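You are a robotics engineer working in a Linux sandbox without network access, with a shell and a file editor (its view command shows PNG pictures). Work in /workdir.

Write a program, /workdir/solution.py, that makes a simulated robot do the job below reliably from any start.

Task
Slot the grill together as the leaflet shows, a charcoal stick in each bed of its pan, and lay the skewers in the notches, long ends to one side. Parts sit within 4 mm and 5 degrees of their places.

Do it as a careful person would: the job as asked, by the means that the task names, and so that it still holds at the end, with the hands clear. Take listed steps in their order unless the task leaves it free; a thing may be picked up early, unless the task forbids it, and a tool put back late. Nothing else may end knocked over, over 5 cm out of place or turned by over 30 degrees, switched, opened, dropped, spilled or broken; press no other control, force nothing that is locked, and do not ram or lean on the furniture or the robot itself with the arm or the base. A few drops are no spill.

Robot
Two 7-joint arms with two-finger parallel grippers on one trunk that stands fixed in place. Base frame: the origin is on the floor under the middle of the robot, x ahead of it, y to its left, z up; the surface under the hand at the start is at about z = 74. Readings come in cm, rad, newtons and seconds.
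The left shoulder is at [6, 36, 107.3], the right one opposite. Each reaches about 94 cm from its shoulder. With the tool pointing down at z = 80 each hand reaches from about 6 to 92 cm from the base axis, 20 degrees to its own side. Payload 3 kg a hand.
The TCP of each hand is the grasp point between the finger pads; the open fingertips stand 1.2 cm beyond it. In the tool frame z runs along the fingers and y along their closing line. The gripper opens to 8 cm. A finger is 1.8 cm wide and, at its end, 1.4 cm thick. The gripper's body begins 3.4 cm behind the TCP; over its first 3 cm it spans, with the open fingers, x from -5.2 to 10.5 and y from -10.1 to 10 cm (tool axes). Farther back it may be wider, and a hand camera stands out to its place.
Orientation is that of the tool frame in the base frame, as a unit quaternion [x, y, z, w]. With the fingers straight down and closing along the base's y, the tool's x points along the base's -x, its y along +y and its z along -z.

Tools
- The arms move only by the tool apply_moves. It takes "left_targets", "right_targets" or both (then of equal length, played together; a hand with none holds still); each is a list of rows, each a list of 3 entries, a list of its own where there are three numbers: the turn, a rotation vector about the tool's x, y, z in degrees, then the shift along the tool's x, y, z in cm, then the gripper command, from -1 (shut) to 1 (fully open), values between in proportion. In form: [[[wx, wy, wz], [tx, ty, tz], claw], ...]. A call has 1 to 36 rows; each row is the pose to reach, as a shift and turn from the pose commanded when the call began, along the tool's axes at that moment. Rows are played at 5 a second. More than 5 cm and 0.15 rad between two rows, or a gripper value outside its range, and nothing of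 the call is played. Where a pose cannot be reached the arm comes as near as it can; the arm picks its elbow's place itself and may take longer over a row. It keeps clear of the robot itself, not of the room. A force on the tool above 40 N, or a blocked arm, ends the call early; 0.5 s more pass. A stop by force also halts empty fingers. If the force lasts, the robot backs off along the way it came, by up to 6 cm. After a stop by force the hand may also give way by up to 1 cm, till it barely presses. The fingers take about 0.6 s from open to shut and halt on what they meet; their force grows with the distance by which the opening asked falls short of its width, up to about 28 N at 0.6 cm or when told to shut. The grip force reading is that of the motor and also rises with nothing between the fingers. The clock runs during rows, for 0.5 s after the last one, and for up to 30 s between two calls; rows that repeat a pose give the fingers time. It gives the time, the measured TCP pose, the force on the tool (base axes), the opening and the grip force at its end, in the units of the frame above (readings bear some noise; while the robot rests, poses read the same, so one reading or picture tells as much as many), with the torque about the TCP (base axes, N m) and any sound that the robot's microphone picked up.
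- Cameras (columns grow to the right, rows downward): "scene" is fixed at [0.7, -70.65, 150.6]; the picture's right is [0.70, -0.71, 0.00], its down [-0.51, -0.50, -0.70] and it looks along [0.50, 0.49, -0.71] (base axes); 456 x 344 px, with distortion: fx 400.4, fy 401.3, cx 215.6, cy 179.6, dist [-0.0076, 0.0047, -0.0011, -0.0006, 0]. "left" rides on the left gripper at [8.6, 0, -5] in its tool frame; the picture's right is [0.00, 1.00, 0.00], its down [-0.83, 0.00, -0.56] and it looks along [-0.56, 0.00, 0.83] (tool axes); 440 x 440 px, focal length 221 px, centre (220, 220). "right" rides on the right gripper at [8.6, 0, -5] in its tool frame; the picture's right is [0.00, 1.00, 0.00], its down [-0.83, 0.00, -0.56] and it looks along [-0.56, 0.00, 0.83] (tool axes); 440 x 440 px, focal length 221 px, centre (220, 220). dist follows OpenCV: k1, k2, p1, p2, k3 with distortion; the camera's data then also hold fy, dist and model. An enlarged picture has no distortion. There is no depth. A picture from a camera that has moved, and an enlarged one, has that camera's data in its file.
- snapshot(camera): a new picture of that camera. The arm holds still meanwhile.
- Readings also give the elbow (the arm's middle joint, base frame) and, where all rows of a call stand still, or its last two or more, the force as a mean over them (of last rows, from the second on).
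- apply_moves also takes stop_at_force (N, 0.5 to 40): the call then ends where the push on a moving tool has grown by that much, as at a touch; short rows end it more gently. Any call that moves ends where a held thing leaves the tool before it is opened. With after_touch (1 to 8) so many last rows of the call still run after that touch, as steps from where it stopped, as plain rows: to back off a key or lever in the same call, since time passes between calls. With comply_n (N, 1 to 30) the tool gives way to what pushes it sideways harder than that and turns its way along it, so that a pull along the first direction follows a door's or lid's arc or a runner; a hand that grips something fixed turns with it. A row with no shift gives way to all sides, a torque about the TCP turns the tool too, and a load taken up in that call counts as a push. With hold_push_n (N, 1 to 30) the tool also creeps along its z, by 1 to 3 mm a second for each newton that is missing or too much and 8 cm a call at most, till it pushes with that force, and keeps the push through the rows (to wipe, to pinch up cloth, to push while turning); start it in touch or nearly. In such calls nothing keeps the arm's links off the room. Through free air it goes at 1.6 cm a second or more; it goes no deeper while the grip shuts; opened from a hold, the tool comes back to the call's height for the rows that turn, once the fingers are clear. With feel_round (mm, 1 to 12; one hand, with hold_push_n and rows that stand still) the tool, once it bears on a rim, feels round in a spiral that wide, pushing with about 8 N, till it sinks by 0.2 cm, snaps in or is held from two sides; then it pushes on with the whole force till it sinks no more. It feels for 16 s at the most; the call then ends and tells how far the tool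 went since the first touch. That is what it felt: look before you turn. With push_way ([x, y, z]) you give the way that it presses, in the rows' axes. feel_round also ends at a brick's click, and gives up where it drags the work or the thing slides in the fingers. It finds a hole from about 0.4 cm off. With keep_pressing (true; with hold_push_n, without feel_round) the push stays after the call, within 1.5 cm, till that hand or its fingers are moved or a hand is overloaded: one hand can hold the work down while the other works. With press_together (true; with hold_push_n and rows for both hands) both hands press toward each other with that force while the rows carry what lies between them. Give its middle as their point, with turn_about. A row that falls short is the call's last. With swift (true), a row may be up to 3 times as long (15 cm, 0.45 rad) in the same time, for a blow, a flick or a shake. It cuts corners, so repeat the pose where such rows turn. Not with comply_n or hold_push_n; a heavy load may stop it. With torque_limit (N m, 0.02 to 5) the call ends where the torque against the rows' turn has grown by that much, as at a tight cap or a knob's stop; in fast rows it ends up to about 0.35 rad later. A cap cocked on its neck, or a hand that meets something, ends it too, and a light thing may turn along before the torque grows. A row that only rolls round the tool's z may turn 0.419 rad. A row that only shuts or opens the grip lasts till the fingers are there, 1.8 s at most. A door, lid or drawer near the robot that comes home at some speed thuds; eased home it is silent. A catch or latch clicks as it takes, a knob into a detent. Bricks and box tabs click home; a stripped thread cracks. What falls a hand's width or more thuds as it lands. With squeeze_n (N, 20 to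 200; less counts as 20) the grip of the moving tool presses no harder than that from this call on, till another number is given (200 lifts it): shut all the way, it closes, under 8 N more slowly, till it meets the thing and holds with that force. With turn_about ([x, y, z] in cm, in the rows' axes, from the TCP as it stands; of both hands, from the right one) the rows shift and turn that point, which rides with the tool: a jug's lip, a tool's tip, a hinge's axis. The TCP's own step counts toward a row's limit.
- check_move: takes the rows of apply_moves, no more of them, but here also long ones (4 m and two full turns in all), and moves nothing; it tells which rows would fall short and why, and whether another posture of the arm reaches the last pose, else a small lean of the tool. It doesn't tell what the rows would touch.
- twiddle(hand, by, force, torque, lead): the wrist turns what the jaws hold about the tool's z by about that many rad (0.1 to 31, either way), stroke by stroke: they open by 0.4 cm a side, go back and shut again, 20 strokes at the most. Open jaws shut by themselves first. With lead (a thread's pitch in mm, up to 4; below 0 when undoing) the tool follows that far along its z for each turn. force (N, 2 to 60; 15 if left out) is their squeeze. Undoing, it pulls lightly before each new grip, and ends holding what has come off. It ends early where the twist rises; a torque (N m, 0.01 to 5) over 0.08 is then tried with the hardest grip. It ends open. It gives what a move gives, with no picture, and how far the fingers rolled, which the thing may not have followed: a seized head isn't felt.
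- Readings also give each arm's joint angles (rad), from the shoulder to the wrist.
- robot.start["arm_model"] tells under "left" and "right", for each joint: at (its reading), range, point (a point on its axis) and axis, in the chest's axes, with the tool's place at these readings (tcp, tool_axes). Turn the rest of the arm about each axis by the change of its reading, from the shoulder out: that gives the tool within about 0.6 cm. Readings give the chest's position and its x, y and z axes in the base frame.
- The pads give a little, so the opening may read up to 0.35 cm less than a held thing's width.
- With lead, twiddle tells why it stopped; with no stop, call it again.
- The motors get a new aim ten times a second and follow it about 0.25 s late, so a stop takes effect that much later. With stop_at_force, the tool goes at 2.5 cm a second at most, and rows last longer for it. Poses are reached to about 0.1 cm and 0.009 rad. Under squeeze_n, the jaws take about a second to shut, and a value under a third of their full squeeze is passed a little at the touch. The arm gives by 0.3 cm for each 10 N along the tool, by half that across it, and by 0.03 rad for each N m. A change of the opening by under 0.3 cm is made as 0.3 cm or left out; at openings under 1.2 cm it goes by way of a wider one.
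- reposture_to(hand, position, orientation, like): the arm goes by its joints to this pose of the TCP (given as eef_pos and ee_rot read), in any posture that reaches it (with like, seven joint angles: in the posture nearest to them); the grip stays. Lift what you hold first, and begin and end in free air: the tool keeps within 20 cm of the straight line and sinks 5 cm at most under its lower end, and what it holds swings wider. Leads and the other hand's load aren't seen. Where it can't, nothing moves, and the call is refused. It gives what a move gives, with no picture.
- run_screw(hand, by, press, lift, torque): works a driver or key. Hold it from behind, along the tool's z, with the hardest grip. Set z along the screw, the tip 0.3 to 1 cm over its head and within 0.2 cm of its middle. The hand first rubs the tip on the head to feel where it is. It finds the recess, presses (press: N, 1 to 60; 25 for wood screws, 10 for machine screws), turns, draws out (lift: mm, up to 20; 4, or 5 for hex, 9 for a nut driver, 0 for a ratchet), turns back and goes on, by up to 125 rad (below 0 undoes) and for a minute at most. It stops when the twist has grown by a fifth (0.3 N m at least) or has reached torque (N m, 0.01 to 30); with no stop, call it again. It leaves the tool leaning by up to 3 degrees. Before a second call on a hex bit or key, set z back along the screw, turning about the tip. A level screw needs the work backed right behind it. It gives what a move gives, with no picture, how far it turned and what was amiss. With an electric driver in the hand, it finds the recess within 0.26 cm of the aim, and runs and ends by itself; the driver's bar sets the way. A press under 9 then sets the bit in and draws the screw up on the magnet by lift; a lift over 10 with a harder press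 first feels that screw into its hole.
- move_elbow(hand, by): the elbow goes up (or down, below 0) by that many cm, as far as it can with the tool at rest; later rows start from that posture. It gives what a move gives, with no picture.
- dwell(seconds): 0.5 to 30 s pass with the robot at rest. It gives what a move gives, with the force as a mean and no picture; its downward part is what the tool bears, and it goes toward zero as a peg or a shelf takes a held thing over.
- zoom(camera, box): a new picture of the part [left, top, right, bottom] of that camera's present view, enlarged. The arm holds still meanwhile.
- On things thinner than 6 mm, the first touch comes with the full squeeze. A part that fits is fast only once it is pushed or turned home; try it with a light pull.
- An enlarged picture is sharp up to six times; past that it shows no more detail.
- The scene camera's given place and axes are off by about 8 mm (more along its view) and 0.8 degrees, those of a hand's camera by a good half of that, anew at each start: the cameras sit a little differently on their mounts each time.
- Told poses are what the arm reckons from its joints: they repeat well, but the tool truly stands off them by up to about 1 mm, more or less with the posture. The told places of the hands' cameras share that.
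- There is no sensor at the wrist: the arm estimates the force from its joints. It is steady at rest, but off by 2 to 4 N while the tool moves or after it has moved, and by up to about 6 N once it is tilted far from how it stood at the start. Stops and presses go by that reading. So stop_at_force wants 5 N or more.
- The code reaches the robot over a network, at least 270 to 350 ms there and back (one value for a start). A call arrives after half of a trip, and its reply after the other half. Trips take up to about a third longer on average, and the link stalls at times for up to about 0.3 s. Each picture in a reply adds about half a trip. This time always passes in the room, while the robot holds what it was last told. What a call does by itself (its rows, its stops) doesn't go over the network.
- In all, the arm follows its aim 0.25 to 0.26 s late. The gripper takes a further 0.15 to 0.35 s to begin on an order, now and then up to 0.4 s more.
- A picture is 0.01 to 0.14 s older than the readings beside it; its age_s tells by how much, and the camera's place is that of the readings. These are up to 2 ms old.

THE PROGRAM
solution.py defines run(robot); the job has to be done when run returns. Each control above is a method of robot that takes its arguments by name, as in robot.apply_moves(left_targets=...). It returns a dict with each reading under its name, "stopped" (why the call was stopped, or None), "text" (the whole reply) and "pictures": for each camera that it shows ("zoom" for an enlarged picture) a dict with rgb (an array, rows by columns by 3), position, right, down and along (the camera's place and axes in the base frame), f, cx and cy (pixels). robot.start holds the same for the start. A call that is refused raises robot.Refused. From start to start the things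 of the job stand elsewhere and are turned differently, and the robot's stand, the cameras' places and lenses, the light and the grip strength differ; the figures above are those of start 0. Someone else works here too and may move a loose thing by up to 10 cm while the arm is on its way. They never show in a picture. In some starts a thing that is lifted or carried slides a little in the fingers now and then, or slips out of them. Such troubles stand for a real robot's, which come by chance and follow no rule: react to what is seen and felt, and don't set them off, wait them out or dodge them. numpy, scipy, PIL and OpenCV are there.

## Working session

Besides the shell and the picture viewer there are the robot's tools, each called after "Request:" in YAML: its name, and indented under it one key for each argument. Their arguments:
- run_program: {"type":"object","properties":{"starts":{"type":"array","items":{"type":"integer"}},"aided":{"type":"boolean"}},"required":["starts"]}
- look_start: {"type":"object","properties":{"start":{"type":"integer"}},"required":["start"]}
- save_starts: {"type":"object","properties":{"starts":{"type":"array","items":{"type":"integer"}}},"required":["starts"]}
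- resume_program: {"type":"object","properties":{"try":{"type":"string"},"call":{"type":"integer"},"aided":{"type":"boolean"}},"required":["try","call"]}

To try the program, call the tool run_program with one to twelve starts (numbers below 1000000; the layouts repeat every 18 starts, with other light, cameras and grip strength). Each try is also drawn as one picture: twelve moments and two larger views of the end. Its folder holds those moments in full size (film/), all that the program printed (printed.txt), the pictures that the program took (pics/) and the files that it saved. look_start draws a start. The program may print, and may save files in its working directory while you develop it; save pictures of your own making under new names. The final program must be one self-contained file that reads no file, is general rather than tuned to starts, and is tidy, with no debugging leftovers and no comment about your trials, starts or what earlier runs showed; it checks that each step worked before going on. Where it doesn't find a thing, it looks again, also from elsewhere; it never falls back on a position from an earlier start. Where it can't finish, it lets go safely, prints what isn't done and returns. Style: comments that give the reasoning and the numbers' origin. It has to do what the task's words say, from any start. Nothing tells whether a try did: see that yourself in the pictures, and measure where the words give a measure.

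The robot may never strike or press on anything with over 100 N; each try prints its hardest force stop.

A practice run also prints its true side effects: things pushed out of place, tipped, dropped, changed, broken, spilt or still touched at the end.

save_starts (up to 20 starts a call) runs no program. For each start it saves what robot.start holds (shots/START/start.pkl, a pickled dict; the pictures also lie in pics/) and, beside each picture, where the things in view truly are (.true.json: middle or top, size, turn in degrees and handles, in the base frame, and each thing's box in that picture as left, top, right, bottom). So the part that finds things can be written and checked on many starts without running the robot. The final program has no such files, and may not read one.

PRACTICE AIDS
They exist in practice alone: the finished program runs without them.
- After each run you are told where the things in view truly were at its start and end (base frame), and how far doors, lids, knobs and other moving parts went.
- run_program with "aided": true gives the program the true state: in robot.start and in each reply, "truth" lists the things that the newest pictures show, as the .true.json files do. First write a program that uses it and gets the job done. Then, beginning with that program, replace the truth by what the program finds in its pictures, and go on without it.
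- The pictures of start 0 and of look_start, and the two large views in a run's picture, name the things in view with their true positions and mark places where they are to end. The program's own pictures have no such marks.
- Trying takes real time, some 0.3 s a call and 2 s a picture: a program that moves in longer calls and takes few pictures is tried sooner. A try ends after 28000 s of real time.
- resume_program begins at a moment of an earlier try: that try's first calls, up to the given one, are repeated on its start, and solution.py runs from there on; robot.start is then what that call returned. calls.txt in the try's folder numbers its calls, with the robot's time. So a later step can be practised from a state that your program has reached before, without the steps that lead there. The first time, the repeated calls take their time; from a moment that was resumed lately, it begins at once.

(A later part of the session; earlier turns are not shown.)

View /workdir/runs/026_start36/film.png

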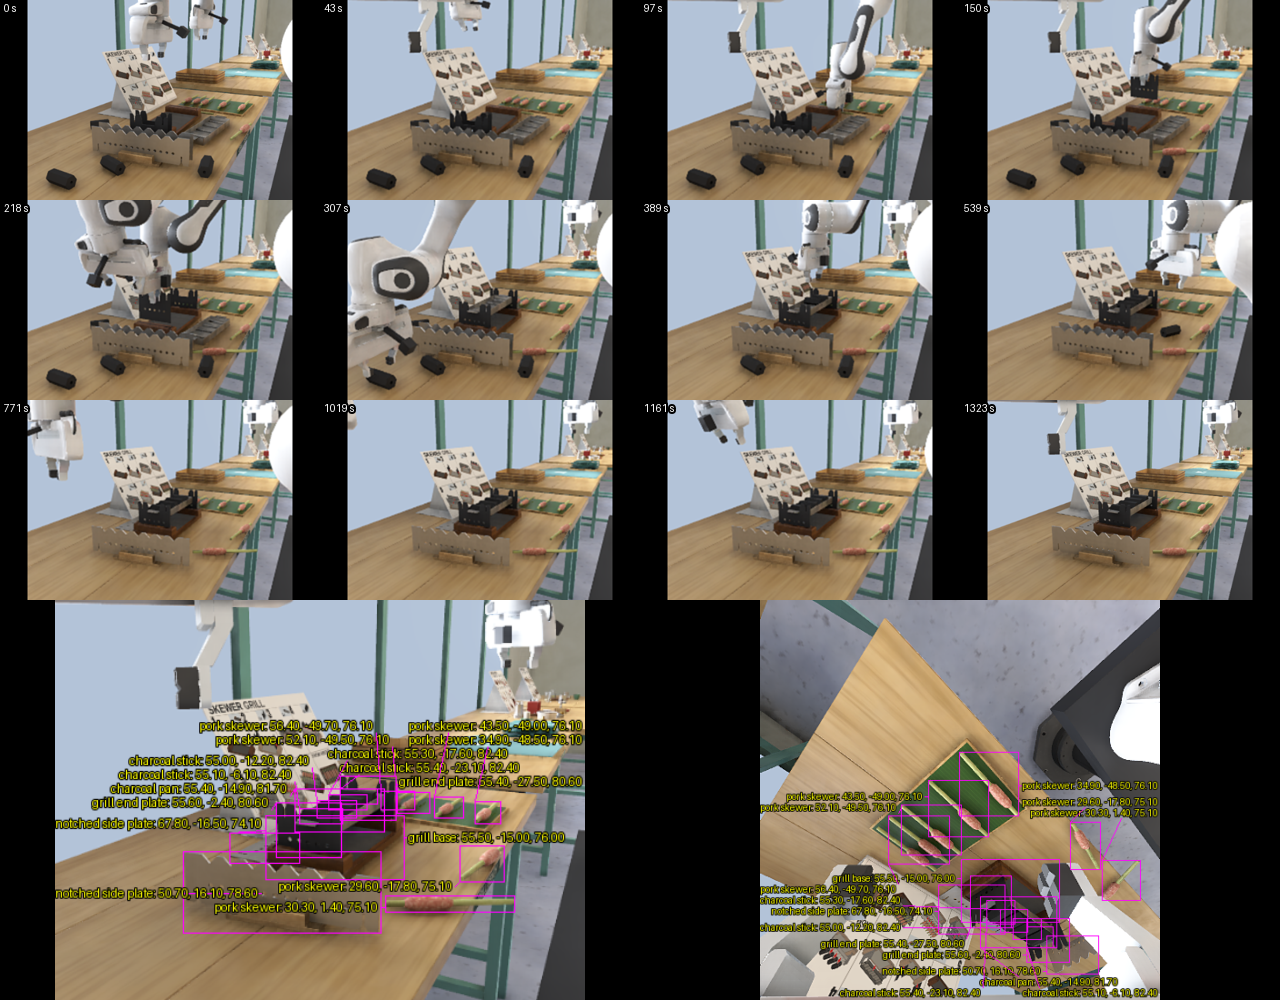

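```bash
cd /workdir; wc src/*.py; cat src/a_geom.py src/b_shapes.py
```

```text
  183   938  6857 src/a_geom.py
  169  1201  8792 src/b_shapes.py
  264  1686 13326 src/c_view.py
  297  1710 13913 src/d_world.py
  185  1230  9991 src/e_arm.py
  315  2320 17636 src/f_plan.py
  362  1991 17217 src/g_job.py
 1775 11076 87732 total
"""Builds the skewer grill of the leaflet: end plates, pan, charcoal, side plates, skewers.

Lengths are in cm and poses are 4x4 matrices in the base frame. The parts' sizes were measured
in calibrated close-ups of the hand cameras; the robot's figures come from its description.
"""
import itertools
from collections import namedtuple

import cv2
import numpy as np
from numpy.linalg import inv, norm
from scipy.ndimage import gaussian_filter1d, grey_dilation
from scipy.spatial.transform import Rotation

TABLE = 74.0
UP = np.array([0.0, 0.0, 1.0])
# The tool with its fingers straight down; its camera then looks ahead along x.
DOWN = np.diag([-1.0, 1, -1, 1])


class Trouble(Exception):
    """A step did not work out."""


# ---------------------------------------------------------------- geometry

def shift(x=0.0, y=0.0, z=0.0):
    pose = np.eye(4)
    pose[:3, 3] = x, y, z
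    return pose


def turn(x=0.0, y=0.0, z=0.0):
    """The pose of a rotation vector given in degrees."""
    pose = np.eye(4)
    pose[:3, :3] = Rotation.from_rotvec([x, y, z], degrees=True).as_matrix()
    return pose


def steps_to_poses(steps):
    """Poses of steps (x, y, z, then a rotation vector in degrees), one or many."""
    steps = np.asarray(steps, float)
    poses = np.zeros(steps.shape[:-1] + (4, 4))
    poses[..., :3, :3] = Rotation.from_rotvec(steps[..., 3:], degrees=True).as_matrix()
    poses[..., :3, 3] = steps[..., :3]
    poses[..., 3, 3] = 1
    return poses


def spin(degrees):
    """Turns about z, one or many."""
    return steps_to_poses(np.multiply.outer(degrees, np.eye(6)[5]))


def step_between(start, end):
    """The step, in the axes of start, that leads to end."""
    change = inv(start) @ end
    return np.r_[change[:3, 3], Rotation.from_matrix(change[:3, :3]).as_rotvec(degrees=True)]


def close(first, second, distance, angle):
    step = step_between(first, second)
    return norm(step[:3]) <= distance and norm(step[3:]) <= angle


def carry(pose, points):
    """Points of a frame (or of many frames), as the outer frame has them."""
    return points @ np.swapaxes(pose[..., :3, :3], -1, -2) + pose[..., None, :3, 3]


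def unit(vectors):
    return vectors / np.maximum(norm(vectors, axis=-1, keepdims=True), 1e-9)


def dot(first, second):
    return (first * second).sum(-1)


def heading(vectors):
    return np.degrees(np.arctan2(vectors[..., 1], vectors[..., 0]))


def lattice(xs, ys, zs):
    return np.array(list(itertools.product(*map(np.atleast_1d, (xs, ys, zs)))), float)


CUBE = lattice((-1, 1), (-1, 1), (-1, 1))


def box(x, y, z, pose=np.eye(4)):
    """A one-box solid. Each span is (low, high), or a half size about zero.

    A solid is an array of boxes, each the matrix that maps the cube of +-1 onto it, so that
    pose @ solid moves it.
    """
    spans = np.array([span if np.ndim(span) else (-span, span) for span in (x, y, z)], float)
    return (pose @ shift(*spans.mean(1)) @ np.diag([*np.ptp(spans, axis=1) / 2, 1]))[None]


def frames(origins, along, across):
    """Poses with their x along and their y across, which are square to each other."""
    x, y = unit(along), unit(across)
    poses = np.tile(np.eye(4), (len(origins), 1, 1))
    poses[:, :3] = np.stack([x, y, np.cross(x, y), origins], -1)
    return poses


def join(solids):
    return np.concatenate([np.zeros((0, 4, 4)), *solids])


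def stack(poses):
    return np.reshape(list(poses), (-1, 4, 4))


def swept(poses, solid):
    """The solid at all of these poses."""
    return join(poses[:, None] @ solid)


def clearance(first, second):
    """The gap between two solids by separating axes: never more than the true one."""
    apart = first[:, None, :3, 3] - second[None, :, :3, 3]
    radius = [norm(solid[:, :3, :3], axis=(1, 2)) for solid in (first, second)]
    i, j = np.nonzero(norm(apart, axis=2) < radius[0][:, None] + radius[1] + 5)
    if not len(i):
        return 5.0
    a, b = first[i, :3, :3].swapaxes(1, 2), second[j, :3, :3].swapaxes(1, 2)
    sides = np.concatenate([a, b], 1)
    axes = unit(np.concatenate([sides, np.cross(a[:, :, None], b[:, None]).reshape(-1, 9, 3)], 1))
    gaps = abs(axes @ apart[i, j, :, None])[..., 0] - abs(axes @ sides.swapaxes(1, 2)).sum(2)
    return min(5.0, np.where(norm(axes, axis=2) > 0.5, gaps, -np.inf).max(1).min())


def hidden(points, eye, solid):
    """Which points have a box of the solid between them and the eye."""
    if not len(points):
        return np.zeros(0, bool)
    # Only boxes near the cone from the eye round the points can hide any.
    middle, offsets = points.mean(0), solid[:, :3, 3] - eye
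    ahead = np.clip(offsets @ (middle - eye) / np.sum((middle - eye) ** 2), 0, 1)[:, None]
    beside = norm(offsets - ahead * (middle - eye), axis=1) - norm(solid[:, :3, :3], axis=(1, 2))
    solid = solid[beside < ahead[:, 0] * norm(points - middle, axis=1).max() + 2]
    into = inv(solid)
    start = carry(into, points)
    way = carry(into, eye[None]) - start
    way[abs(way) < 1e-9] = 1e-9
    # The boxes are shrunk by 0.6 mm, so that they do not hide their own edges.
    size = np.maximum(1 - 0.06 / norm(solid[:, :3, :3], axis=1), 0.2)[:, None]
    low, high = (-size - start) / way, (size - start) / way
    enter, leave = np.minimum(low, high).max(2), np.maximum(low, high).min(2)
    return (np.maximum(enter, 0) < np.minimum(leave, 1)).any(0)


def edge(start, end, faces=(UP, UP), crease=True, spacing=0.3):
    """Samples of an edge: point, direction, the normals of its two faces, and whether it shows
    when both of these face the camera (on black things only the outline does)."""
    start, end = np.array(start, float), np.array(end, float)
    count = max(1, round(norm(end - start) / spacing))
    points = start + ((np.arange(count) + 0.5) / count)[:, None] * (end - start)
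    rest = np.r_[unit(end - start), faces[0], faces[1], crease]
    return np.hstack([points, np.tile(rest, (count, 1))])


def carry_edges(pose, edges):
    moved = edges.copy()
    moved[:, :12] = (edges[:, :12].reshape(-1, 4, 3) @ pose[:3, :3].T).reshape(-1, 12)
    moved[:, :3] += pose[:3, 3]
    return moved


def prism(outline, low, high, pose, crease=False, spacing=0.3):
    """The edges of an anticlockwise outline in the xy plane of pose, drawn out along its z."""
    corners = np.c_[outline, np.zeros(len(outline))]
    following = np.roll(corners, -1, 0)
    normals = unit(np.cross(following - corners, UP))
    edges = []
    for k, (a, b) in enumerate(zip(corners, following)):
        edges += [edge(a + z * UP, b + z * UP, (normals[k], side * UP), crease, spacing)
                  for z, side in ((low, -1), (high, 1))]
        if np.cross(normals[k - 1], normals[k])[2] > 0:
            edges.append(edge(a + low * UP, a + high * UP, normals[[k - 1, k]], crease, spacing))
    return carry_edges(pose, np.vstack(edges))


# ---------------------------------------------------------------- shapes

class Shape:
    """What a kind of thing is like, in its own frame (x along its length, z up).

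    solid serves for collisions and for what it hides, edges for fitting, and patches for finding
    it: (colour, weight, points), the colour being expected there or, under a weight below zero,
    not expected. The first patch has the colour by which the thing is looked for. A round thing
    has a core, inside its surface, for what it hides of itself.
    """

    def __init__(self, name, solid, edges=np.zeros((0, 13)), patches=(), core=None):
        self.name, self.solid, self.edges, self.patches = name, solid, edges, patches
        self.core = solid if core is None else core
        self.corners = carry(solid, CUBE).reshape(-1, 3)
        self.rest = -self.corners[:, 2].min()
        # In each of the six directions, the step that moves the farthest corner by 1 cm.
        levers = norm(np.cross(self.corners[:, None], np.eye(3)), axis=2).max(0)
        self.unit_step = np.r_[1, 1, 1, np.degrees(1 / levers)]


def both(*values):
    return [side * value for value in values for side in (1, -1)]


def plate(half, vents, crease):
    """The edges of an upright plate, from the right half of its outline (bottom to top) and the
    middles of its 8 mm vent holes."""
    hole = 0.42 * np.array([(np.sin(a), np.cos(a)) for a in (np.arange(8) + 0.5) * np.pi / 4])
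    outlines = [np.array(half + [(-x, z) for x, z in half[::-1]])] + [hole + vent for vent in vents]
    return np.vstack([prism(outline, -0.15, 0.15, turn(x=90), crease) for outline in outlines])


def fourfold(lines):
    """Level edges seen from above, each with its mirror images in x and y."""
    return np.vstack([edge(*(np.array(line) * [x, y, 1])) for line in lines
                      for x in (1, -1) for y in (1, -1)])


def lathe(profile, sides=16):
    """The edges of a body turned about x, from its profile of (x, radius)."""
    def round_x(x, radius, k):
        angle = 2 * np.pi * k / sides
        return np.array([x, radius * np.cos(angle), radius * np.sin(angle)])

    slopes = [(r0 - r1, x1 - x0) for (x0, r0), (x1, r1) in itertools.pairwise(profile)]
    normals = unit(np.array([(-1, 0), *slopes, (1, 0)]))
    edges = []
    for k, (n, point) in itertools.product(range(sides), enumerate(profile)):
        edges.append(edge(round_x(*point, k), round_x(*point, k + 1),
                          [round_x(*normal, k + 0.5) for normal in normals[n:n + 2]], False))
        if n:
            edges.append(edge(round_x(*profile[n - 1], k), round_x(*point, k),
                              [round_x(*normals[n], k + half) for half in both(0.5)], False))
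    return np.vstack(edges)


SLOTS = both(12.5)
SLITS = both(4.5)
# The outer beds are at 8.4; a little farther in, the finger has more room at the pan's wall.
BEDS = both(2.8, 8.35)
NOTCHES = 3.4 * np.arange(-3, 4)

BASE = Shape(
    "base",
    join([box(15, 7.5, (0, 1.6))] + [box(1.8, 7.2, (1.6, 4), shift(x)) for x in SLOTS]),
    fourfold([((0, y, 1.63), (9.6, y, 1.63)) for y in (6.5, 7.39)]
             + [((10.54, 0, 1.65), (10.54, 6, 1.65))]
             + [((x, 0, 4), (x, 5.5, 4)) for x in (10.92, 12.09, 12.9, 14.04)]
             + [((11.2, y, 4), (13.8, y, 4)) for y in (6.32, 7.04)]
             + [((x, 5.87, 4), (x + 0.7, 5.87, 4)) for x in (11.1, 13.1)]),
    [("brown", 1, lattice(both(11.5, 13.5), np.arange(-6, 7, 2), 4)),
     ("grey", 1, lattice(np.arange(-8, 9, 4), (-5.5, 0, 5.5), 1.6))])

END_PLATE = Shape(
    "end plate",
    join([box(6, 0.15, (0, 7))] + [box(1.95, 0.15, (7, 10), shift(x)) for x in both(4.05)]),
    plate([(6, 0), (6, 10), (5.08, 10), (4.69, 9.2), (4.69, 7.5), (4.31, 7.5), (4.31, 9.2),
           (3.92, 10), (2.68, 10), (2.05, 8.5), (2.05, 7)],
          [(1.8 * k, 3.7) for k in range(-2, 3)], crease=False),
    [("black", 1, np.vstack([lattice(both(1.8, 5.3), 0, (2.5, 4.8, 6.3)),
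                             lattice(both(3.3), 0, (7.5, 9))])),
     ("black", -0.5, np.vstack([lattice(both(7.2), 0, (3, 6, 9)), lattice(both(3.5), 0, 11.5)]))])

SIDE_PLATE = Shape(
    "side plate",
    box(14.5, 0.15, (0, 7.6)),
    plate([(11.92, 0), (12.31, 0.8), (12.31, 2.5), (12.69, 2.5), (12.69, 0.8), (13.08, 0),
           (14.5, 0), (14.5, 7.6)]
          + [(x + dx, z) for x in NOTCHES[:3:-1] for dx, z in ((1.2, 7.6), (0, 6.4), (-1.2, 7.6))]
          + [(1.2, 7.6), (0.01, 6.4)],
          [(1.7 * k, 3) for k in range(-6, 7)], crease=True),
    [("grey", 1, lattice(both(1.7, 5.1, 8.5, 12, 13, 14), 0, 7.6)),
     ("grey", -0.5, lattice(both(1.7, 5.1, 8.5, 12, 13, 14), both(0.8), 7.6))])

PAN = Shape(
    "pan",
    join([box(12, 4, (0, 0.4))]
         + [box(12, 0.15, (0, 2.4), shift(y=y)) for y in both(3.85)]
         + [box(0.15, 4, (0, 2.4), shift(x)) for x in both(11.85)]
         + [box(0.9, 2, (2.1, 2.4), shift(x)) for x in both(12.9)]
         + [box(1.1, 3.6, (0.4, 1.1), shift(x)) for x in (0, *both(5.6, 10.9))]),
    fourfold([((x, 0, 1.11), (x, 3.4, 1.11)) for x in (1.11, 4.49, 6.7, 10.09)]
             + [((x, 3.62, 1.11), (x + length, 3.62, 1.11)) for x, length in ((0, 1), (4.6, 2), (10.2, 1))]
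             + [((0, y, 2.39), (11.4, y, 2.39)) for y in (3.84, 3.99)]
             + [((11.8, 0, 2.39), (11.8, 3.4, 2.39)), ((12, 2.2, 2.39), (12, 3.4, 2.39)),
                ((13.79, 0, 2.41), (13.79, 2, 2.41)), ((12.2, 2, 2.41), (13.8, 2, 2.41))]),
    [("grey", 1, np.vstack([lattice(both(0.3, 5.6, 10.8), (-3, 0, 3), 1.2),
                            lattice(both(13), both(1.2), 2.4)])),
     ("grey", -0.7, np.vstack([lattice(both(3, 9), both(5.6), 1.2), lattice(both(15), both(1), 2.4)]))])

# A charcoal stick is a hexagonal prism that lies on a flat; its frame is at its middle.
STICK = Shape(
    "charcoal stick",
    join([box(3.3, 0.866, 1.5, turn(x=angle)) for angle in (0, 60, 120)]),
    prism(1.72 * np.array([(np.sin(a), -np.cos(a)) for a in np.arange(6) * np.pi / 3]), -3.29, 3.29,
          turn(y=90)),
    [("black", 1, lattice(both(0.9, 2.7), both(0.9), 0)),
     ("black", -0.7, np.vstack([lattice(both(0.9, 2.7), both(3), 0),
                                lattice(both(4.8), both(0.8), 0)]))])

# A skewer's frame is at the middle of the meat, with x toward the long end.
SKEWER = Shape(
    "skewer",
    join([box((-6.2, 12.5), 0.42, 0.42), box(3.3, 1.05, 1.05)]),
    lathe([(-6.22, 0.46), (-3.62, 0.46), (-2.66, 0.99), (-1.2, 1.06), (1.2, 1.06), (2.66, 0.99),
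           (3.62, 0.46), (12.51, 0.39)]),
    [("meat", 1, lattice(both(0.9, 2.6), both(0.45), 0)),
     ("stalk", 1, lattice([-5.6, -4.4, *np.linspace(4.4, 11.9, 6)], 0, 0)),
     ("meat", -0.3, lattice(both(1.3), both(1.8), 0))],
    core=box(3, 0.68, 0.68))

HOLDER = Shape("plate holder", join([box(7, 8.2, (0, 0.8)), box(5.1, 8.2, (0, 2.5))]))
# The plates stand 4 cm apart on the holder's floor, the end plates side by side.
HOLDER_PLACES = [(shape, shift(0, y, 0.8)) for shape, y in
                 ((END_PLATE, -6), (END_PLATE, -2), (SIDE_PLATE, 2), (SIDE_PLATE, 6))]

TRAY = Shape(
    "skewer board",
    box(15.5, 10.4, (0, 1)),
    fourfold([((0, 10, 1), (15, 10, 1)), ((15.1, 0, 1), (15.1, 10, 1))]),
    [("green", 1, np.vstack([lattice(both(2.1, 6.4, 10.7), both(3, 9.2), 1), lattice(both(14.4), both(3, 9.2), 1)])),
     ("green", -1, np.vstack([lattice(both(4, 12), both(11), 1), lattice(both(16.2), both(3, 8), 1)]))])

# The leaflet is an A3 tent card that leans back by 25 degrees; its frame is at its front foot.
LEAFLET_FACE = turn(x=-25)
LEAFLET = Shape(
    "leaflet",
    join([box(21.2, (0, 0.3), (0, 30), LEAFLET_FACE), box(21.2, (0, 19), (0, 0.2)),
          box(21.2, (8, 19), (0, 17))]),
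    carry_edges(LEAFLET_FACE, np.vstack(
        [edge(a, b, [(0, -1, 0)] * 2, spacing=0.6) for a, b in
         (((-21, 0, 0.1), (21, 0, 0.1)), ((21, 0, 0), (21, 0, 29)), ((-21, 0, 0), (-21, 0, 29)))])),
    [("white", 1, carry(LEAFLET_FACE, np.vstack([lattice(np.linspace(-20, 20, 9), 0, 1.2),
                                                 lattice(both(20.2, 10.3), 0, (6, 11))]))),
     ("wood", 0.7, lattice(np.linspace(-20, 20, 9), -1.2, 0)),
     ("wood", 0.7, lattice(both(22.5, 25), (1, 3, 5), 0))])


def hand_solid(opening):
    """The gripper in its tool frame: fingertips, shafts, palm, and the two boxes on its sides."""
    half = opening / 2
    fingers = [box(1.1, np.sort(side * (half + np.array(y))), z) for side in (1, -1)
               for y, z in (((0, 1.32), (-0.65, 1.2)), ((0.6, 1.9), (-1.45, -0.65)),
                            ((1.1, 2.4), (-3.4, -1.45)))]
    return join(fingers + [box(1.8, 10.1, (-4.4, -3.35)), box(2.7, 10.2, (-10, -4.4)),
                           box((-5.3, 0), 4.5, (-10, -4.6)), box((0, 10.6), 2.5, (-9.5, -4.2))])
```

```bash
cd /workdir; cat src/c_view.py
```

```text
# ---------------------------------------------------------------- pictures

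# Colours as ranges of lightness, red over green, and green over blue. All three are logarithms
# relative to the table's wood in the same camera, which cancels exposure and colour cast.
COLOURS = {
    "wood": ((-0.6, 0.4), (-0.08, 0.07), (-0.14, 0.13)),
    "black": ((-9, -0.66), (-0.3, 0.04), (-0.5, -0.08)),
    "grey": ((-0.7, 0.8), (-0.24, -0.05), (-0.4, -0.16)),
    "white": ((-0.2, 0.8), (-0.24, -0.05), (-0.45, -0.16)),
    "brown": ((-9, -0.1), (0.06, 9), (-0.3, 9)),
    "meat": ((-0.6, 9), (0.03, 9), (-0.4, -0.08)),
    "stalk": ((-0.45, 9), (-0.32, -0.1), (-0.13, 9)),
    "green": ((-9, 0.1), (-9, -0.19), (-0.28, 9)),
}
COLOUR_SOFTNESS = 0.2, 0.04, 0.06


def tints(logs):
    return np.stack([logs.mean(-1), logs[..., 0] - logs[..., 1], logs[..., 1] - logs[..., 2]], -1)


def wood_colour(views):
    """The commonest warm colour of the table in front of the robot, as logarithms."""
    spots = lattice(np.arange(45, 85), np.arange(-45, 50), TABLE)
    logs = np.log(np.vstack([view.sample(view.rgb, spots)[0][view.frames(view.project(spots))]
                             for view in views]) + 4)
    warmth = logs[:, 0] - logs[:, 2]
    colour = np.median(logs[warmth > np.median(warmth)], 0)
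    for _ in range(8):
        weights = np.exp(-0.5 * np.square(tints(logs - colour) / COLOUR_SOFTNESS).sum(1))
        colour = weights @ logs / weights.sum()
    return colour


class View:
    """A picture with the pose of its camera (x right, y down, z along the view)."""

    def __init__(self, picture, camera, hand=join([]), wood=None):
        self.rgb = np.asarray(picture["rgb"], np.float32)
        self.focal = picture["f"]
        self.centre = np.array([picture["cx"], picture["cy"]]) - 0.5
        self.size = np.array(self.rgb.shape[1::-1])
        self.camera = camera
        self.hand = hand
        self.wood = wood
        self.maps = {}
        # The root evens out the grain and brings up edges in dark places.
        self.tones = np.sqrt(self.rgb * 255)

    @property
    def eye(self):
        return self.camera[:3, 3]

    def project(self, points):
        local = (points - self.eye) @ self.camera[:3, :3]
        return local[..., :2] / np.maximum(local[..., 2:], 0.5) * self.focal + self.centre

    def frames(self, pixels, margin=0):
        return ((pixels >= margin) & (pixels <= self.size - 1 - margin)).all(-1)

    def at_height(self, pixels, height):
        rays = np.c_[(pixels - self.centre) / self.focal, np.ones(len(pixels))]
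        rays = rays @ self.camera[:3, :3].T
        return self.eye + rays * (height - self.eye[2]) / np.minimum(rays[:, 2:], -0.01)

    def sample(self, image, points):
        """The image's values where the points appear, and which of them are in the picture."""
        pixels = self.project(points)
        columns, rows = np.moveaxis(np.clip(pixels + 0.5, 0, self.size - 1).astype(int), -1, 0)
        return image[rows, columns], self.frames(pixels)

    def colour_map(self, colour):
        """How well each pixel has that colour, from 0 to 1."""
        if colour not in self.maps:
            tint = tints(np.log(cv2.GaussianBlur(self.rgb, (0, 0), 0.6) + 4) - self.wood)
            low, high = np.transpose(COLOURS[colour])
            inside = np.minimum(tint - low, high - tint) / COLOUR_SOFTNESS + 0.5
            self.maps[colour] = np.clip(inside, 0, 1).prod(2).astype(np.float32)
        return self.maps[colour]

    def uncovered(self, solid):
        """The pixels that show neither the solid nor the camera's own hand."""
        mask = np.ones(self.rgb.shape[:2], np.uint8)
        boxes = carry(join([solid, self.hand]), CUBE)
        for corners in boxes[((boxes - self.eye) @ self.camera[:3, 2]).max(1) > 0.5]:
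            outline = cv2.convexHull(np.rint(self.project(corners)).astype(np.int32))
            cv2.fillConvexPoly(mask, outline, 0)
        return cv2.erode(mask, None)

    def visible_edges(self, pose, edges, solid, most=500):
        """Those edge samples of a thing at pose that this view shows past the solid."""
        placed = carry_edges(pose, edges)
        sight = unit(self.eye - placed[:, :3])
        facing = (placed[:, 6:12].reshape(-1, 2, 3) * sight[:, None]).sum(2) > 0
        shown = np.where(placed[:, 12] > 0, facing.any(1), facing.sum(1) == 1)
        shown &= abs((sight * placed[:, 3:6]).sum(1)) < 0.97
        shown &= self.frames(self.project(placed[:, :3]), 5)
        shown[shown] = ~hidden(placed[shown, :3], self.eye, join([solid, self.hand]))
        chosen = np.flatnonzero(shown)
        return edges[chosen[np.linspace(0, len(chosen) - 1, min(most, len(chosen))).astype(int)]]

    def contrast_across(self, pose, edges, reach):
        """For each edge sample: the contrast at half-pixel offsets across its picture, out to
        reach, and how many pixels it moves that way for each unit of a step of the pose."""
        def pixels_at(step):
            return self.project(carry(pose @ steps_to_poses(step), edges[:, :3]))

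        pixels = pixels_at(np.zeros(6))
        along = unit(self.project(carry(pose, edges[:, :3] + 0.01 * edges[:, 3:6])) - pixels)
        across = along[:, ::-1] * [-1, 1]
        rates = ((pixels_at(0.01 * np.eye(6)) - pixels) * across).sum(2).T / 0.01
        offsets = np.arange(-2 * reach - 6, 2 * reach + 7) / 2
        line = pixels[:, None] + offsets[:, None] * across[:, None]
        tones = sum(cv2.remap(self.tones, (line + k * along[:, None]).astype(np.float32), None,
                              cv2.INTER_LINEAR, borderMode=cv2.BORDER_REPLICATE)
                    for k in (-2, -1, 0, 1, 2)) / 5
        slope = gaussian_filter1d(tones, 1.6, axis=1, order=1)[:, 6:-6]
        return 2 * norm(slope, axis=2), rates


def best_step(contrast, rates, spread, prior, rng):
    """The step that puts most edge samples on contrast, by a search from blurred to sharp."""
    merit = np.log(contrast / (contrast + 6) + 1e-3)
    middle, rows = contrast.shape[1] // 2, np.arange(len(rates))
    steps = np.vstack([np.zeros(6), rng.normal(size=(3000, 6)) * spread])
    for blur in (6, 4, 2.5, 1.5, 1, 0.6):
        # Peaks are widened, not averaged: an average would favour cluttered places.
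        bell = -np.square(np.arange(-int(5 * blur), int(5 * blur) + 1) / 2 / blur) / 2
        widened = np.exp(grey_dilation(merit, structure=bell[None]))
        columns = np.clip(np.rint(2 * steps @ rates.T).astype(int) + middle, 0, 2 * middle)
        score = widened[rows, columns].mean(1) - 0.001 * prior(steps)
        best = steps[np.argsort(-score)[:100]]
        scatter = inv(rates.T @ rates / len(rates) / (0.35 * blur) ** 2 + np.diag(4 / spread ** 2))
        jitter = rng.normal(size=(1400, 6)) @ np.linalg.cholesky(scatter).T
        steps = np.vstack([best, np.repeat(best, 14, 0) + jitter])
    return best[0]


def nearest_peaks(contrast):
    """The offset in pixels of each row's likeliest peak, and whether it has one."""
    middle = contrast.shape[1] // 2
    before, here, after = contrast[:, :-2], contrast[:, 1:-1], contrast[:, 2:]
    offsets = np.arange(1 - middle, middle) / 2
    merit = ((here >= before) & (here > after)) * np.sqrt(here) * np.exp(-offsets ** 2 / 6)
    at = np.arange(len(contrast)), merit.argmax(1)
    bend = np.minimum(before[at] - 2 * here[at] + after[at], -1e-6)
    # A contrast of 3 is about twice what the grain of a plain surface gives.
    found = (merit[at] > 0) & (here[at] > 3)
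    return (offsets[at[1]] + 0.25 * (before[at] - after[at]) / bend) * found, found


def fit_edges(pose, spread, sights):
    """Fits a model to pictures. spread is the doubt about pose, as a step in its own axes;
    sights(pose) gives the views with the edge samples that each shows.

    Returns the pose and the share of the samples that lie on an edge of the picture.
    """
    first, spread, rng = pose, np.maximum(spread, 1e-3), np.random.default_rng(0)

    def measure(reach):
        parts = [view.contrast_across(pose, edges, reach) for view, edges in seen if len(edges)]
        return [np.vstack(column) for column in zip(*parts)]

    for scale in (1, 0.4, 0, 0, 0):
        seen = sights(pose)
        if sum(len(edges) for _, edges in seen) < 12:
            return first, 0.0
        gone = step_between(first, pose)
        contrast, rates = measure(4)
        if scale:
            reach = np.clip(3 * scale * np.percentile(norm(rates * spread, axis=1), 90), 6, 80)
            step = best_step(*measure(int(reach)), scale * spread,
                             lambda steps: (((gone + steps) / spread) ** 2).sum(1), rng)
        else:
            offsets, found = nearest_peaks(contrast)
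            step = np.zeros(6)
            for _ in range(6):
                # Cauchy weights; neighbouring samples share their errors, hence the 0.2.
                weights = 0.2 * found / (0.5 + (offsets - rates @ step) ** 2)
                normal = rates.T @ (rates * weights[:, None]) + np.diag(spread ** -2.0)
                step = np.linalg.solve(normal, rates.T @ (weights * offsets) - gone / spread ** 2)
        pose = pose @ steps_to_poses(step)
    return pose, np.mean(found & (abs(offsets - rates @ step) < 1))


def colour_share(colour, points, views, masks, doubt=1e-6):
    """How well points have a colour, as the mean of the views that show them, and how many do.
    With doubt, a point counts for less the fewer views show it."""
    total = count = 0
    for view, mask in zip(views, masks):
        value, framed = view.sample(np.where(mask, view.colour_map(colour), -1), points)
        shown = framed & (value >= 0)
        total, count = total + value * shown, count + shown
    return total / (count + doubt), count


def likeness(shape, poses, views, masks):
    """How well the pictures have the shape's colours at each of these poses; 1 at the most."""
    score = sum(weight * colour_share(colour, carry(poses, points), views, masks, 0.2)[0].mean(-1)
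                for colour, weight, points in shape.patches)
    return score / sum(max(weight, 0) for _, weight, _ in shape.patches)


def likeliest_pose(shape, rests, freedom, views, masks, allowed, rng):
    """Searches for a shape that lies as one of the rests, shifted and turned on the table.

    Guesses put a point of its first patch on a pixel of that colour. The best ones are bred, by
    steps in those of the shape's six directions in which it has freedom.
    """
    colour, _, points = shape.patches[0]
    guesses, count = [], 60000 // len(views)
    for view, mask in zip(views, masks):
        pixels = np.argwhere(view.colour_map(colour) * mask > 0.5)[:, ::-1]
        if len(pixels):
            poses = spin(rng.uniform(0, 360, count)) @ rng.choice(rests, count)
            anchors = carry(poses, rng.choice(points, (count, 1)))[:, 0]
            spots = view.at_height(rng.choice(pixels, count), anchors[:, 2:])
            poses[:, :3, 3] += spots - anchors
            agreed = colour_share(colour, spots, views, masks)[0] > 0.4
            guesses.append(poses[agreed & allowed(poses)])
    poses = rng.permutation(join(guesses))[:12000]
    if not len(poses):
        return None
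    for scatter in (1.2, 0.8, 0.5, 0.3, 0.15, 0):
        best = poses[np.argsort(-likeness(shape, poses, views, masks))[:150]]
        steps = rng.normal(size=(1500, 6)) * scatter * freedom * shape.unit_step
        poses = np.resize(best, (1500, 4, 4)) @ steps_to_poses(steps)
        poses = join([best, poses[allowed(poses)]])
    return best[0]


# The hand camera as the robot's description gives it, in the tool frame.
CAMERA_MOUNT = shift(8.6, 0, -5) @ turn(y=-34.2) @ turn(z=90)
# Edges of a finger that this camera sees (x, y outward from the pad's face, z), and the palm's.
FINGER_EDGES = [
    ((1.09, 0.06, -0.574), (1.113, 0.672, -0.591)), ((1.036, 0.807, -0.45), (1.033, 0.811, 0.8)),
    ((0.776, 0.108, 1.122), (0.891, 0.718, 1.047)), ((1.024, 1.295, -0.45), (1.012, 1.295, 0.749)),
    ((-0.628, 0.076, -0.567), (-0.618, 0.578, -0.585)),
    ((1.047, 1.466, -0.661), (1.172, 2.246, -2.024)),
    ((-0.709, 0.717, -0.669), (-0.781, 1.186, -1.476)),
    ((1.186, 2.35, -2.254), (1.166, 2.357, -3.003))]
PALM_EDGE = (1.645, -5, -3.377), (1.645, 5, -3.377)


def true_mount(pictures):
    """Where a hand camera sits in the tool frame, from (picture, opening) pairs of the fingers."""
    seen = []
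    for picture, opening in pictures:
        lines = [(np.array(line) + [0, opening / 2, 0]) * [1, side, 1]
                 for line in FINGER_EDGES for side in (1, -1)]
        edges = np.vstack([edge(*line, spacing=norm(line[1] - line[0]) / 8) for line in lines]
                          + [edge(*PALM_EDGE, spacing=0.25)])
        seen.append((View(picture, np.eye(4)), carry_edges(inv(CAMERA_MOUNT), edges)))

    def sights(pose):
        return [(view, edges[view.frames(view.project(carry(pose, edges[:, :3])), 5)])
                for view, edges in seen]

    # The description has the mounts off by a good half of 8 mm and 0.8 degrees, most along the view.
    error, support = max((fit_edges(shift(z=depth), [0.35, 0.35, 0.45, 0.3, 0.3, 0.3], sights)
                          for depth in (-0.8, 0, 0.8)), key=lambda fit: fit[1])
    return CAMERA_MOUNT @ inv(error), support
```

```bash
cd /workdir; cat src/d_world.py
```

```text
# ---------------------------------------------------------------- what stands where

class Thing:
    """A shape at a pose. It rides with its parent (the base, the holder or a hand), if any, and
    it is askew if it has fallen so that it does not lie level."""

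    def __init__(self, shape, pose, parent=None, askew=False):
        self.shape, self.parent, self.askew = shape, parent, askew
        self.pose = pose
        self.failed = []

    @property
    def pose(self):
        return self.parent.pose @ self.local if self.parent else self.local

    @pose.setter
    def pose(self, pose):
        self.local = inv(self.parent.pose) @ pose if self.parent else pose

    @property
    def solid(self):
        return self.pose @ self.shape.solid

    @property
    def spread(self):
        """The doubt about its pose after a survey."""
        return 0.3 * self.shape.unit_step if self.askew else lying_spread(self.shape)

    def attach(self, parent):
        pose = self.pose
        self.parent, self.askew = parent, False
        self.pose = pose


def assembled(shape, parts):
    """One shape of a thing and of the (shape, pose) parts that ride with it. Only plates have so
    little play in their seats that their edges tell where the whole stands."""
    members = [(shape, np.eye(4))] + parts
    return Shape(shape.name, join([pose @ member.solid for member, pose in members]),
                 np.vstack([carry_edges(pose, member.edges) for member, pose in members
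                            if member is shape or member in PLATES]),
                 [(colour, weight, carry(pose, points)) for member, pose in members
                  for colour, weight, points in member.patches],
                 join([pose @ member.core for member, pose in members]))


def righted(shape, pose):
    """A pose that fills the same place, rolled as far upright as the shape's symmetry allows."""
    roll = np.degrees(np.arctan2(pose[2, 1], pose[2, 2]))
    return pose @ turn(x=-{SKEWER.name: roll, STICK.name: 60 * round(roll / 60)}.get(shape.name, 0))


def lowest(shape, poses):
    return carry(poses, shape.corners)[..., 2].min(-1)


def lying_spread(shape):
    """The doubt about a thing that was seen lying there; a skewer may lean on the board's edge."""
    if shape is SKEWER:
        return np.array([0.4, 0.3, 0.05, 0.01, 1, 2])
    swing = 40 / np.ptp(shape.corners[:, 0])
    return np.array([0.4, 0.4, 0.02 if shape is STICK else 0.05, 0.05, 0.05, swing])


# What the job has. Large things come first, since what is found is left out of later searches.
INVENTORY = [(BASE, 1), (LEAFLET, 1), (HOLDER, 1), (PAN, 1), (TRAY, 1), (SKEWER, 7), (STICK, 4)]
SMALL = SKEWER, STICK
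PLATES = END_PLATE, SIDE_PLATE
# How far a part that was let go may have settled from where it was held.
SETTLED = [0.3, 0.3, 0.2, 1.5, 1.5, 1.5]
TABLE_SOLID = box((0, 130), 100, (TABLE - 5, TABLE))


class World:
    """The things found so far, and the finding and measuring of them in pictures."""

    def __init__(self):
        self.things, self.lost = [], []
        self.footholds = np.zeros((0, 2), np.float32)
        self.rng = np.random.default_rng(0)

    def all(self, shape):
        return [thing for thing in self.things if thing.shape is shape]

    @property
    def base(self):
        return next(iter(self.all(BASE)), None)

    def riders(self, thing):
        return [other for other in self.things if other.parent is thing]

    def group(self, thing):
        return [thing, *self.riders(thing)]

    def solid(self, *without):
        """Everything but these things, their riders, and what is in a hand."""
        return join([thing.solid for thing in self.things
                     if thing not in without and thing.parent not in without
                     and not isinstance(thing.parent, Arm)])

    def whole(self, thing):
        return assembled(thing.shape, [(rider.shape, rider.local) for rider in self.riders(thing)])

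    def inside_table(self, place):
        """How far a place lies inside the ring of places where things stood, all on the table."""
        outline = cv2.convexHull(self.footholds)
        return cv2.pointPolygonTest(outline, (float(place[0]), float(place[1])), True)

    def fit(self, shape, pose, spread, views, others):
        """The pose that fits the pictures' edges, and the share of the edges that they show."""
        def sights(guess):
            solid = join([others, guess @ shape.core])
            return [(view, view.visible_edges(guess, shape.edges, solid, 900 // len(views)))
                    for view in views]

        pose, support = fit_edges(pose, np.array(spread, float), sights)
        return righted(shape, pose), support

    def floor(self, places):
        """The height of what lies under these places: the table, or the skewer board on it."""
        on_board = [(abs(carry(inv(board.solid[0]), places)[:, :2]) < 1).all(1)
                    for board in self.all(TRAY)]
        return TABLE + sum(on_board, np.zeros(len(places)))

    def lying(self, shape, pose):
        """The pose made level and set down."""
        floor = self.floor(pose[None, :3, 3])[0] if shape in SMALL else TABLE
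        return shift(*pose[:2, 3], floor + shape.rest) @ spin(heading(pose[:3, 0]))

    def guess(self, thing):
        return thing.pose if thing.parent or thing.askew else self.lying(thing.shape, thing.pose)

    def sight(self, thing, views, spread):
        """The pose in which the views show a thing with its riders, or None if they do not."""
        guess = self.guess(thing)
        loads = [other.solid for other in self.things
                 if isinstance(other.parent, Arm) and other is not thing]
        shape, others = self.whole(thing), join([self.solid(thing), *loads])
        best, bar = None, 0.5
        # After a middling fit it may be farther off than thought, but that has to fit much better.
        for scale in (1, np.where(np.array(spread) > 0.1, 3, 1)):
            pose, support = self.fit(shape, guess, np.multiply(spread, scale), views, others)
            if support > bar:
                best, bar = pose, support + 0.12
            if bar > 0.9:
                break
            bar = max(bar, 0.75)
        return best

    def expect(self, thing, views, spread):
        pose = self.sight(thing, views, spread)
        if pose is None:
            raise Trouble(f"the {thing.shape.name} is not where it should be")
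        return pose

    def measure(self, thing, views, spread):
        thing.pose = self.expect(thing, views, spread)

    def masks(self, views, *without):
        return [view.uncovered(self.solid(*without, *self.all(TRAY))) for view in views]

    def confirm(self, shape, guess, spread, views, *without):
        """The merit and the pose of a find near a guess that both edges and colours bear out.
        Since strong edges nearby can draw a fit away, a second one keeps close to the guess."""
        masks, best, bar = self.masks(views, *without), None, 1.15
        for scale in (1, 0.2):
            pose, support = self.fit(shape, guess, scale * spread, views, self.solid(*without))
            like = likeness(shape, pose, views, masks)
            if min(like, support) > 0.45 and like + support > bar:
                best, bar = pose, like + support
        return bar, best

    def search(self, shape, views, *without, fell_at=None):
        """The merit and the pose of a find among the things not yet known. It is taken to lie
        level, unless it is looked for round the place where it fell."""
        if fell_at is None:
            tilts, boards = np.eye(4)[None], range(1 + (shape in SMALL))
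            freedom, spread = np.array([1, 1, 0, 0, 0, 1]), lying_spread(shape)
        else:
            tilts, boards = steps_to_poses(self.rng.normal(size=(200, 6)) * [0, 0, 0, 25, 15, 0]), (0, 1, 2)
            freedom, spread = np.array([1, 1, 0.5, 0.5, 0.5, 1]), 0.6 * shape.unit_step
        rests = stack(shift(z=TABLE + board - lowest(shape, tilt)) @ tilt for tilt in tilts for board in boards)
        masks, refuted = self.masks(views, *without), []

        def allowed(poses):
            # Nearer than 22 cm stands the robot itself.
            places = poses[:, :3, 3]
            tests = [places[:, 0] > 22, norm(places[:, :2], axis=1) < 130]
            if fell_at is not None:
                tests += [norm((places - fell_at)[:, :2], axis=1) < 25,
                          abs(lowest(shape, poses) - TABLE - 1.3) < 2]
            elif shape in SMALL:
                tests.append(abs(places[:, 2] - shape.rest - self.floor(places)) < 0.5)
            return np.all(tests + [norm(places - place, axis=1) > 3 for place in refuted], 0)

        for _ in range(3):
            guess = likeliest_pose(shape, rests, freedom, views, masks, allowed, self.rng)
            if guess is None:
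                break
            merit, pose = self.confirm(shape, guess, spread, views, *without)
            if pose is not None:
                return merit, pose
            refuted.append(guess[:3, 3])
        return 1.15, None

    def lose(self, thing):
        """Notes that it is no longer known where a thing is."""
        thing.attach(None)
        self.things.remove(thing)
        self.lost.append(thing)

    def enter(self, shape, pose, parent=None, askew=False):
        """Notes a find. If it is a thing that was lost, its failed grips still count."""
        thing = Thing(shape, pose, parent, askew)
        for lost in [lost for lost in self.lost if lost.shape is shape][:1]:
            self.lost.remove(lost)
            thing.failed = lost.failed
        self.things.append(thing)
        return thing

    def check_table(self, views):
        """Checks what stands on the table. What a grip has failed on is looked for afresh."""
        for thing in [thing for thing in self.things if thing.failed]:
            if thing.parent in (None, *self.all(HOLDER)):
                self.lose(thing)
        for thing in [thing for thing in self.things if thing.parent is None]:
            if self.riders(thing):
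                pose = self.sight(thing, views, thing.spread)
                if pose is None:
                    _, pose = self.search(self.whole(thing), views, thing)
                if pose is not None:
                    thing.pose = pose
            elif thing.shape is not HOLDER:
                _, pose = self.confirm(thing.shape, self.guess(thing), thing.spread, views, thing)
                if pose is None:
                    self.lose(thing)
                else:
                    thing.pose = pose

    def check_grill(self, views):
        """Checks the loose parts that lie uppermost on the grill. A close look has told their
        places better than a survey does, so they count as moved only if they are far off."""
        parts = self.riders(self.base) if self.base else []
        covered = any(part.shape is SKEWER for part in parts)
        for part in parts:
            if part.shape is SKEWER or part.shape is STICK and not covered:
                pose = self.sight(part, views, SETTLED)
                if pose is None:
                    self.lose(part)
                elif not close(pose, part.pose, 0.6, 6):
                    part.pose = pose

    def check_slots(self, views):
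        """Looks for lost plates in the vacant slots of the holder and the grill, anywhere along
        them. A plate that is there shows over two thirds of its edges, one that is not under half."""
        slots = [(holder, *place) for holder in self.all(HOLDER) for place in HOLDER_PLACES]
        slots += [(base, shape, place) for base in self.all(BASE)
                  for shape, places in leaflet_steps(1) if shape in PLATES for place in places]
        for parent, shape, slot in slots:
            plates = [inv(slot) @ plate.local for plate in self.riders(parent) if plate.shape is shape]
            if len(self.all(shape)) < 2 and all(abs(plate[1, 3]) > 2 for plate in plates):
                fits = [self.fit(shape, parent.pose @ slot @ shift(x), [0.6, 0.3, 0.05, 1, 0.1, 1],
                                 views, self.solid()) for x in (0, *both(1.5, 3))]
                pose, support = max(fits, key=lambda fit: fit[1])
                if support > 0.58:
                    self.enter(shape, pose, parent)

    def find(self, shape, views):
        """Looks for one more thing of this shape; returns whether there is one."""
        parts = HOLDER_PLACES if shape is HOLDER else []
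        merit, pose = self.search(assembled(shape, parts) if parts else shape, views)
        askew = False
        for lost in [lost for lost in self.lost if lost.shape is shape]:
            # With its greater freedom, a leaning pose has to fit clearly better than a level one.
            rival_merit, rival = self.search(shape, views, fell_at=lost.pose[:3, 3])
            if rival_merit > merit + 0.15:
                merit, pose, askew = rival_merit, rival, True
        if pose is None:
            return False
        thing = self.enter(shape, pose, askew=askew)
        self.things += [Thing(part, pose @ place, thing) for part, place in parts]
        # What is large stands on the table with all of its foot; a skewer may overhang.
        foot = carry(pose, shape.corners * (shape is not SKEWER))[:, :2]
        self.footholds = np.vstack([self.footholds, foot], dtype=np.float32)
        return True

    def take_stock(self, views):
        """Checks what is known and looks for what is not; returns whether all things are found."""
        self.check_table(views)
        self.check_grill(views)
        self.check_slots(views)
        for shape, count in INVENTORY:
            while len(self.all(shape)) < count and self.find(shape, views):
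                pass
        return not self.lost and all(len(self.all(shape)) == count for shape, count in INVENTORY)
```

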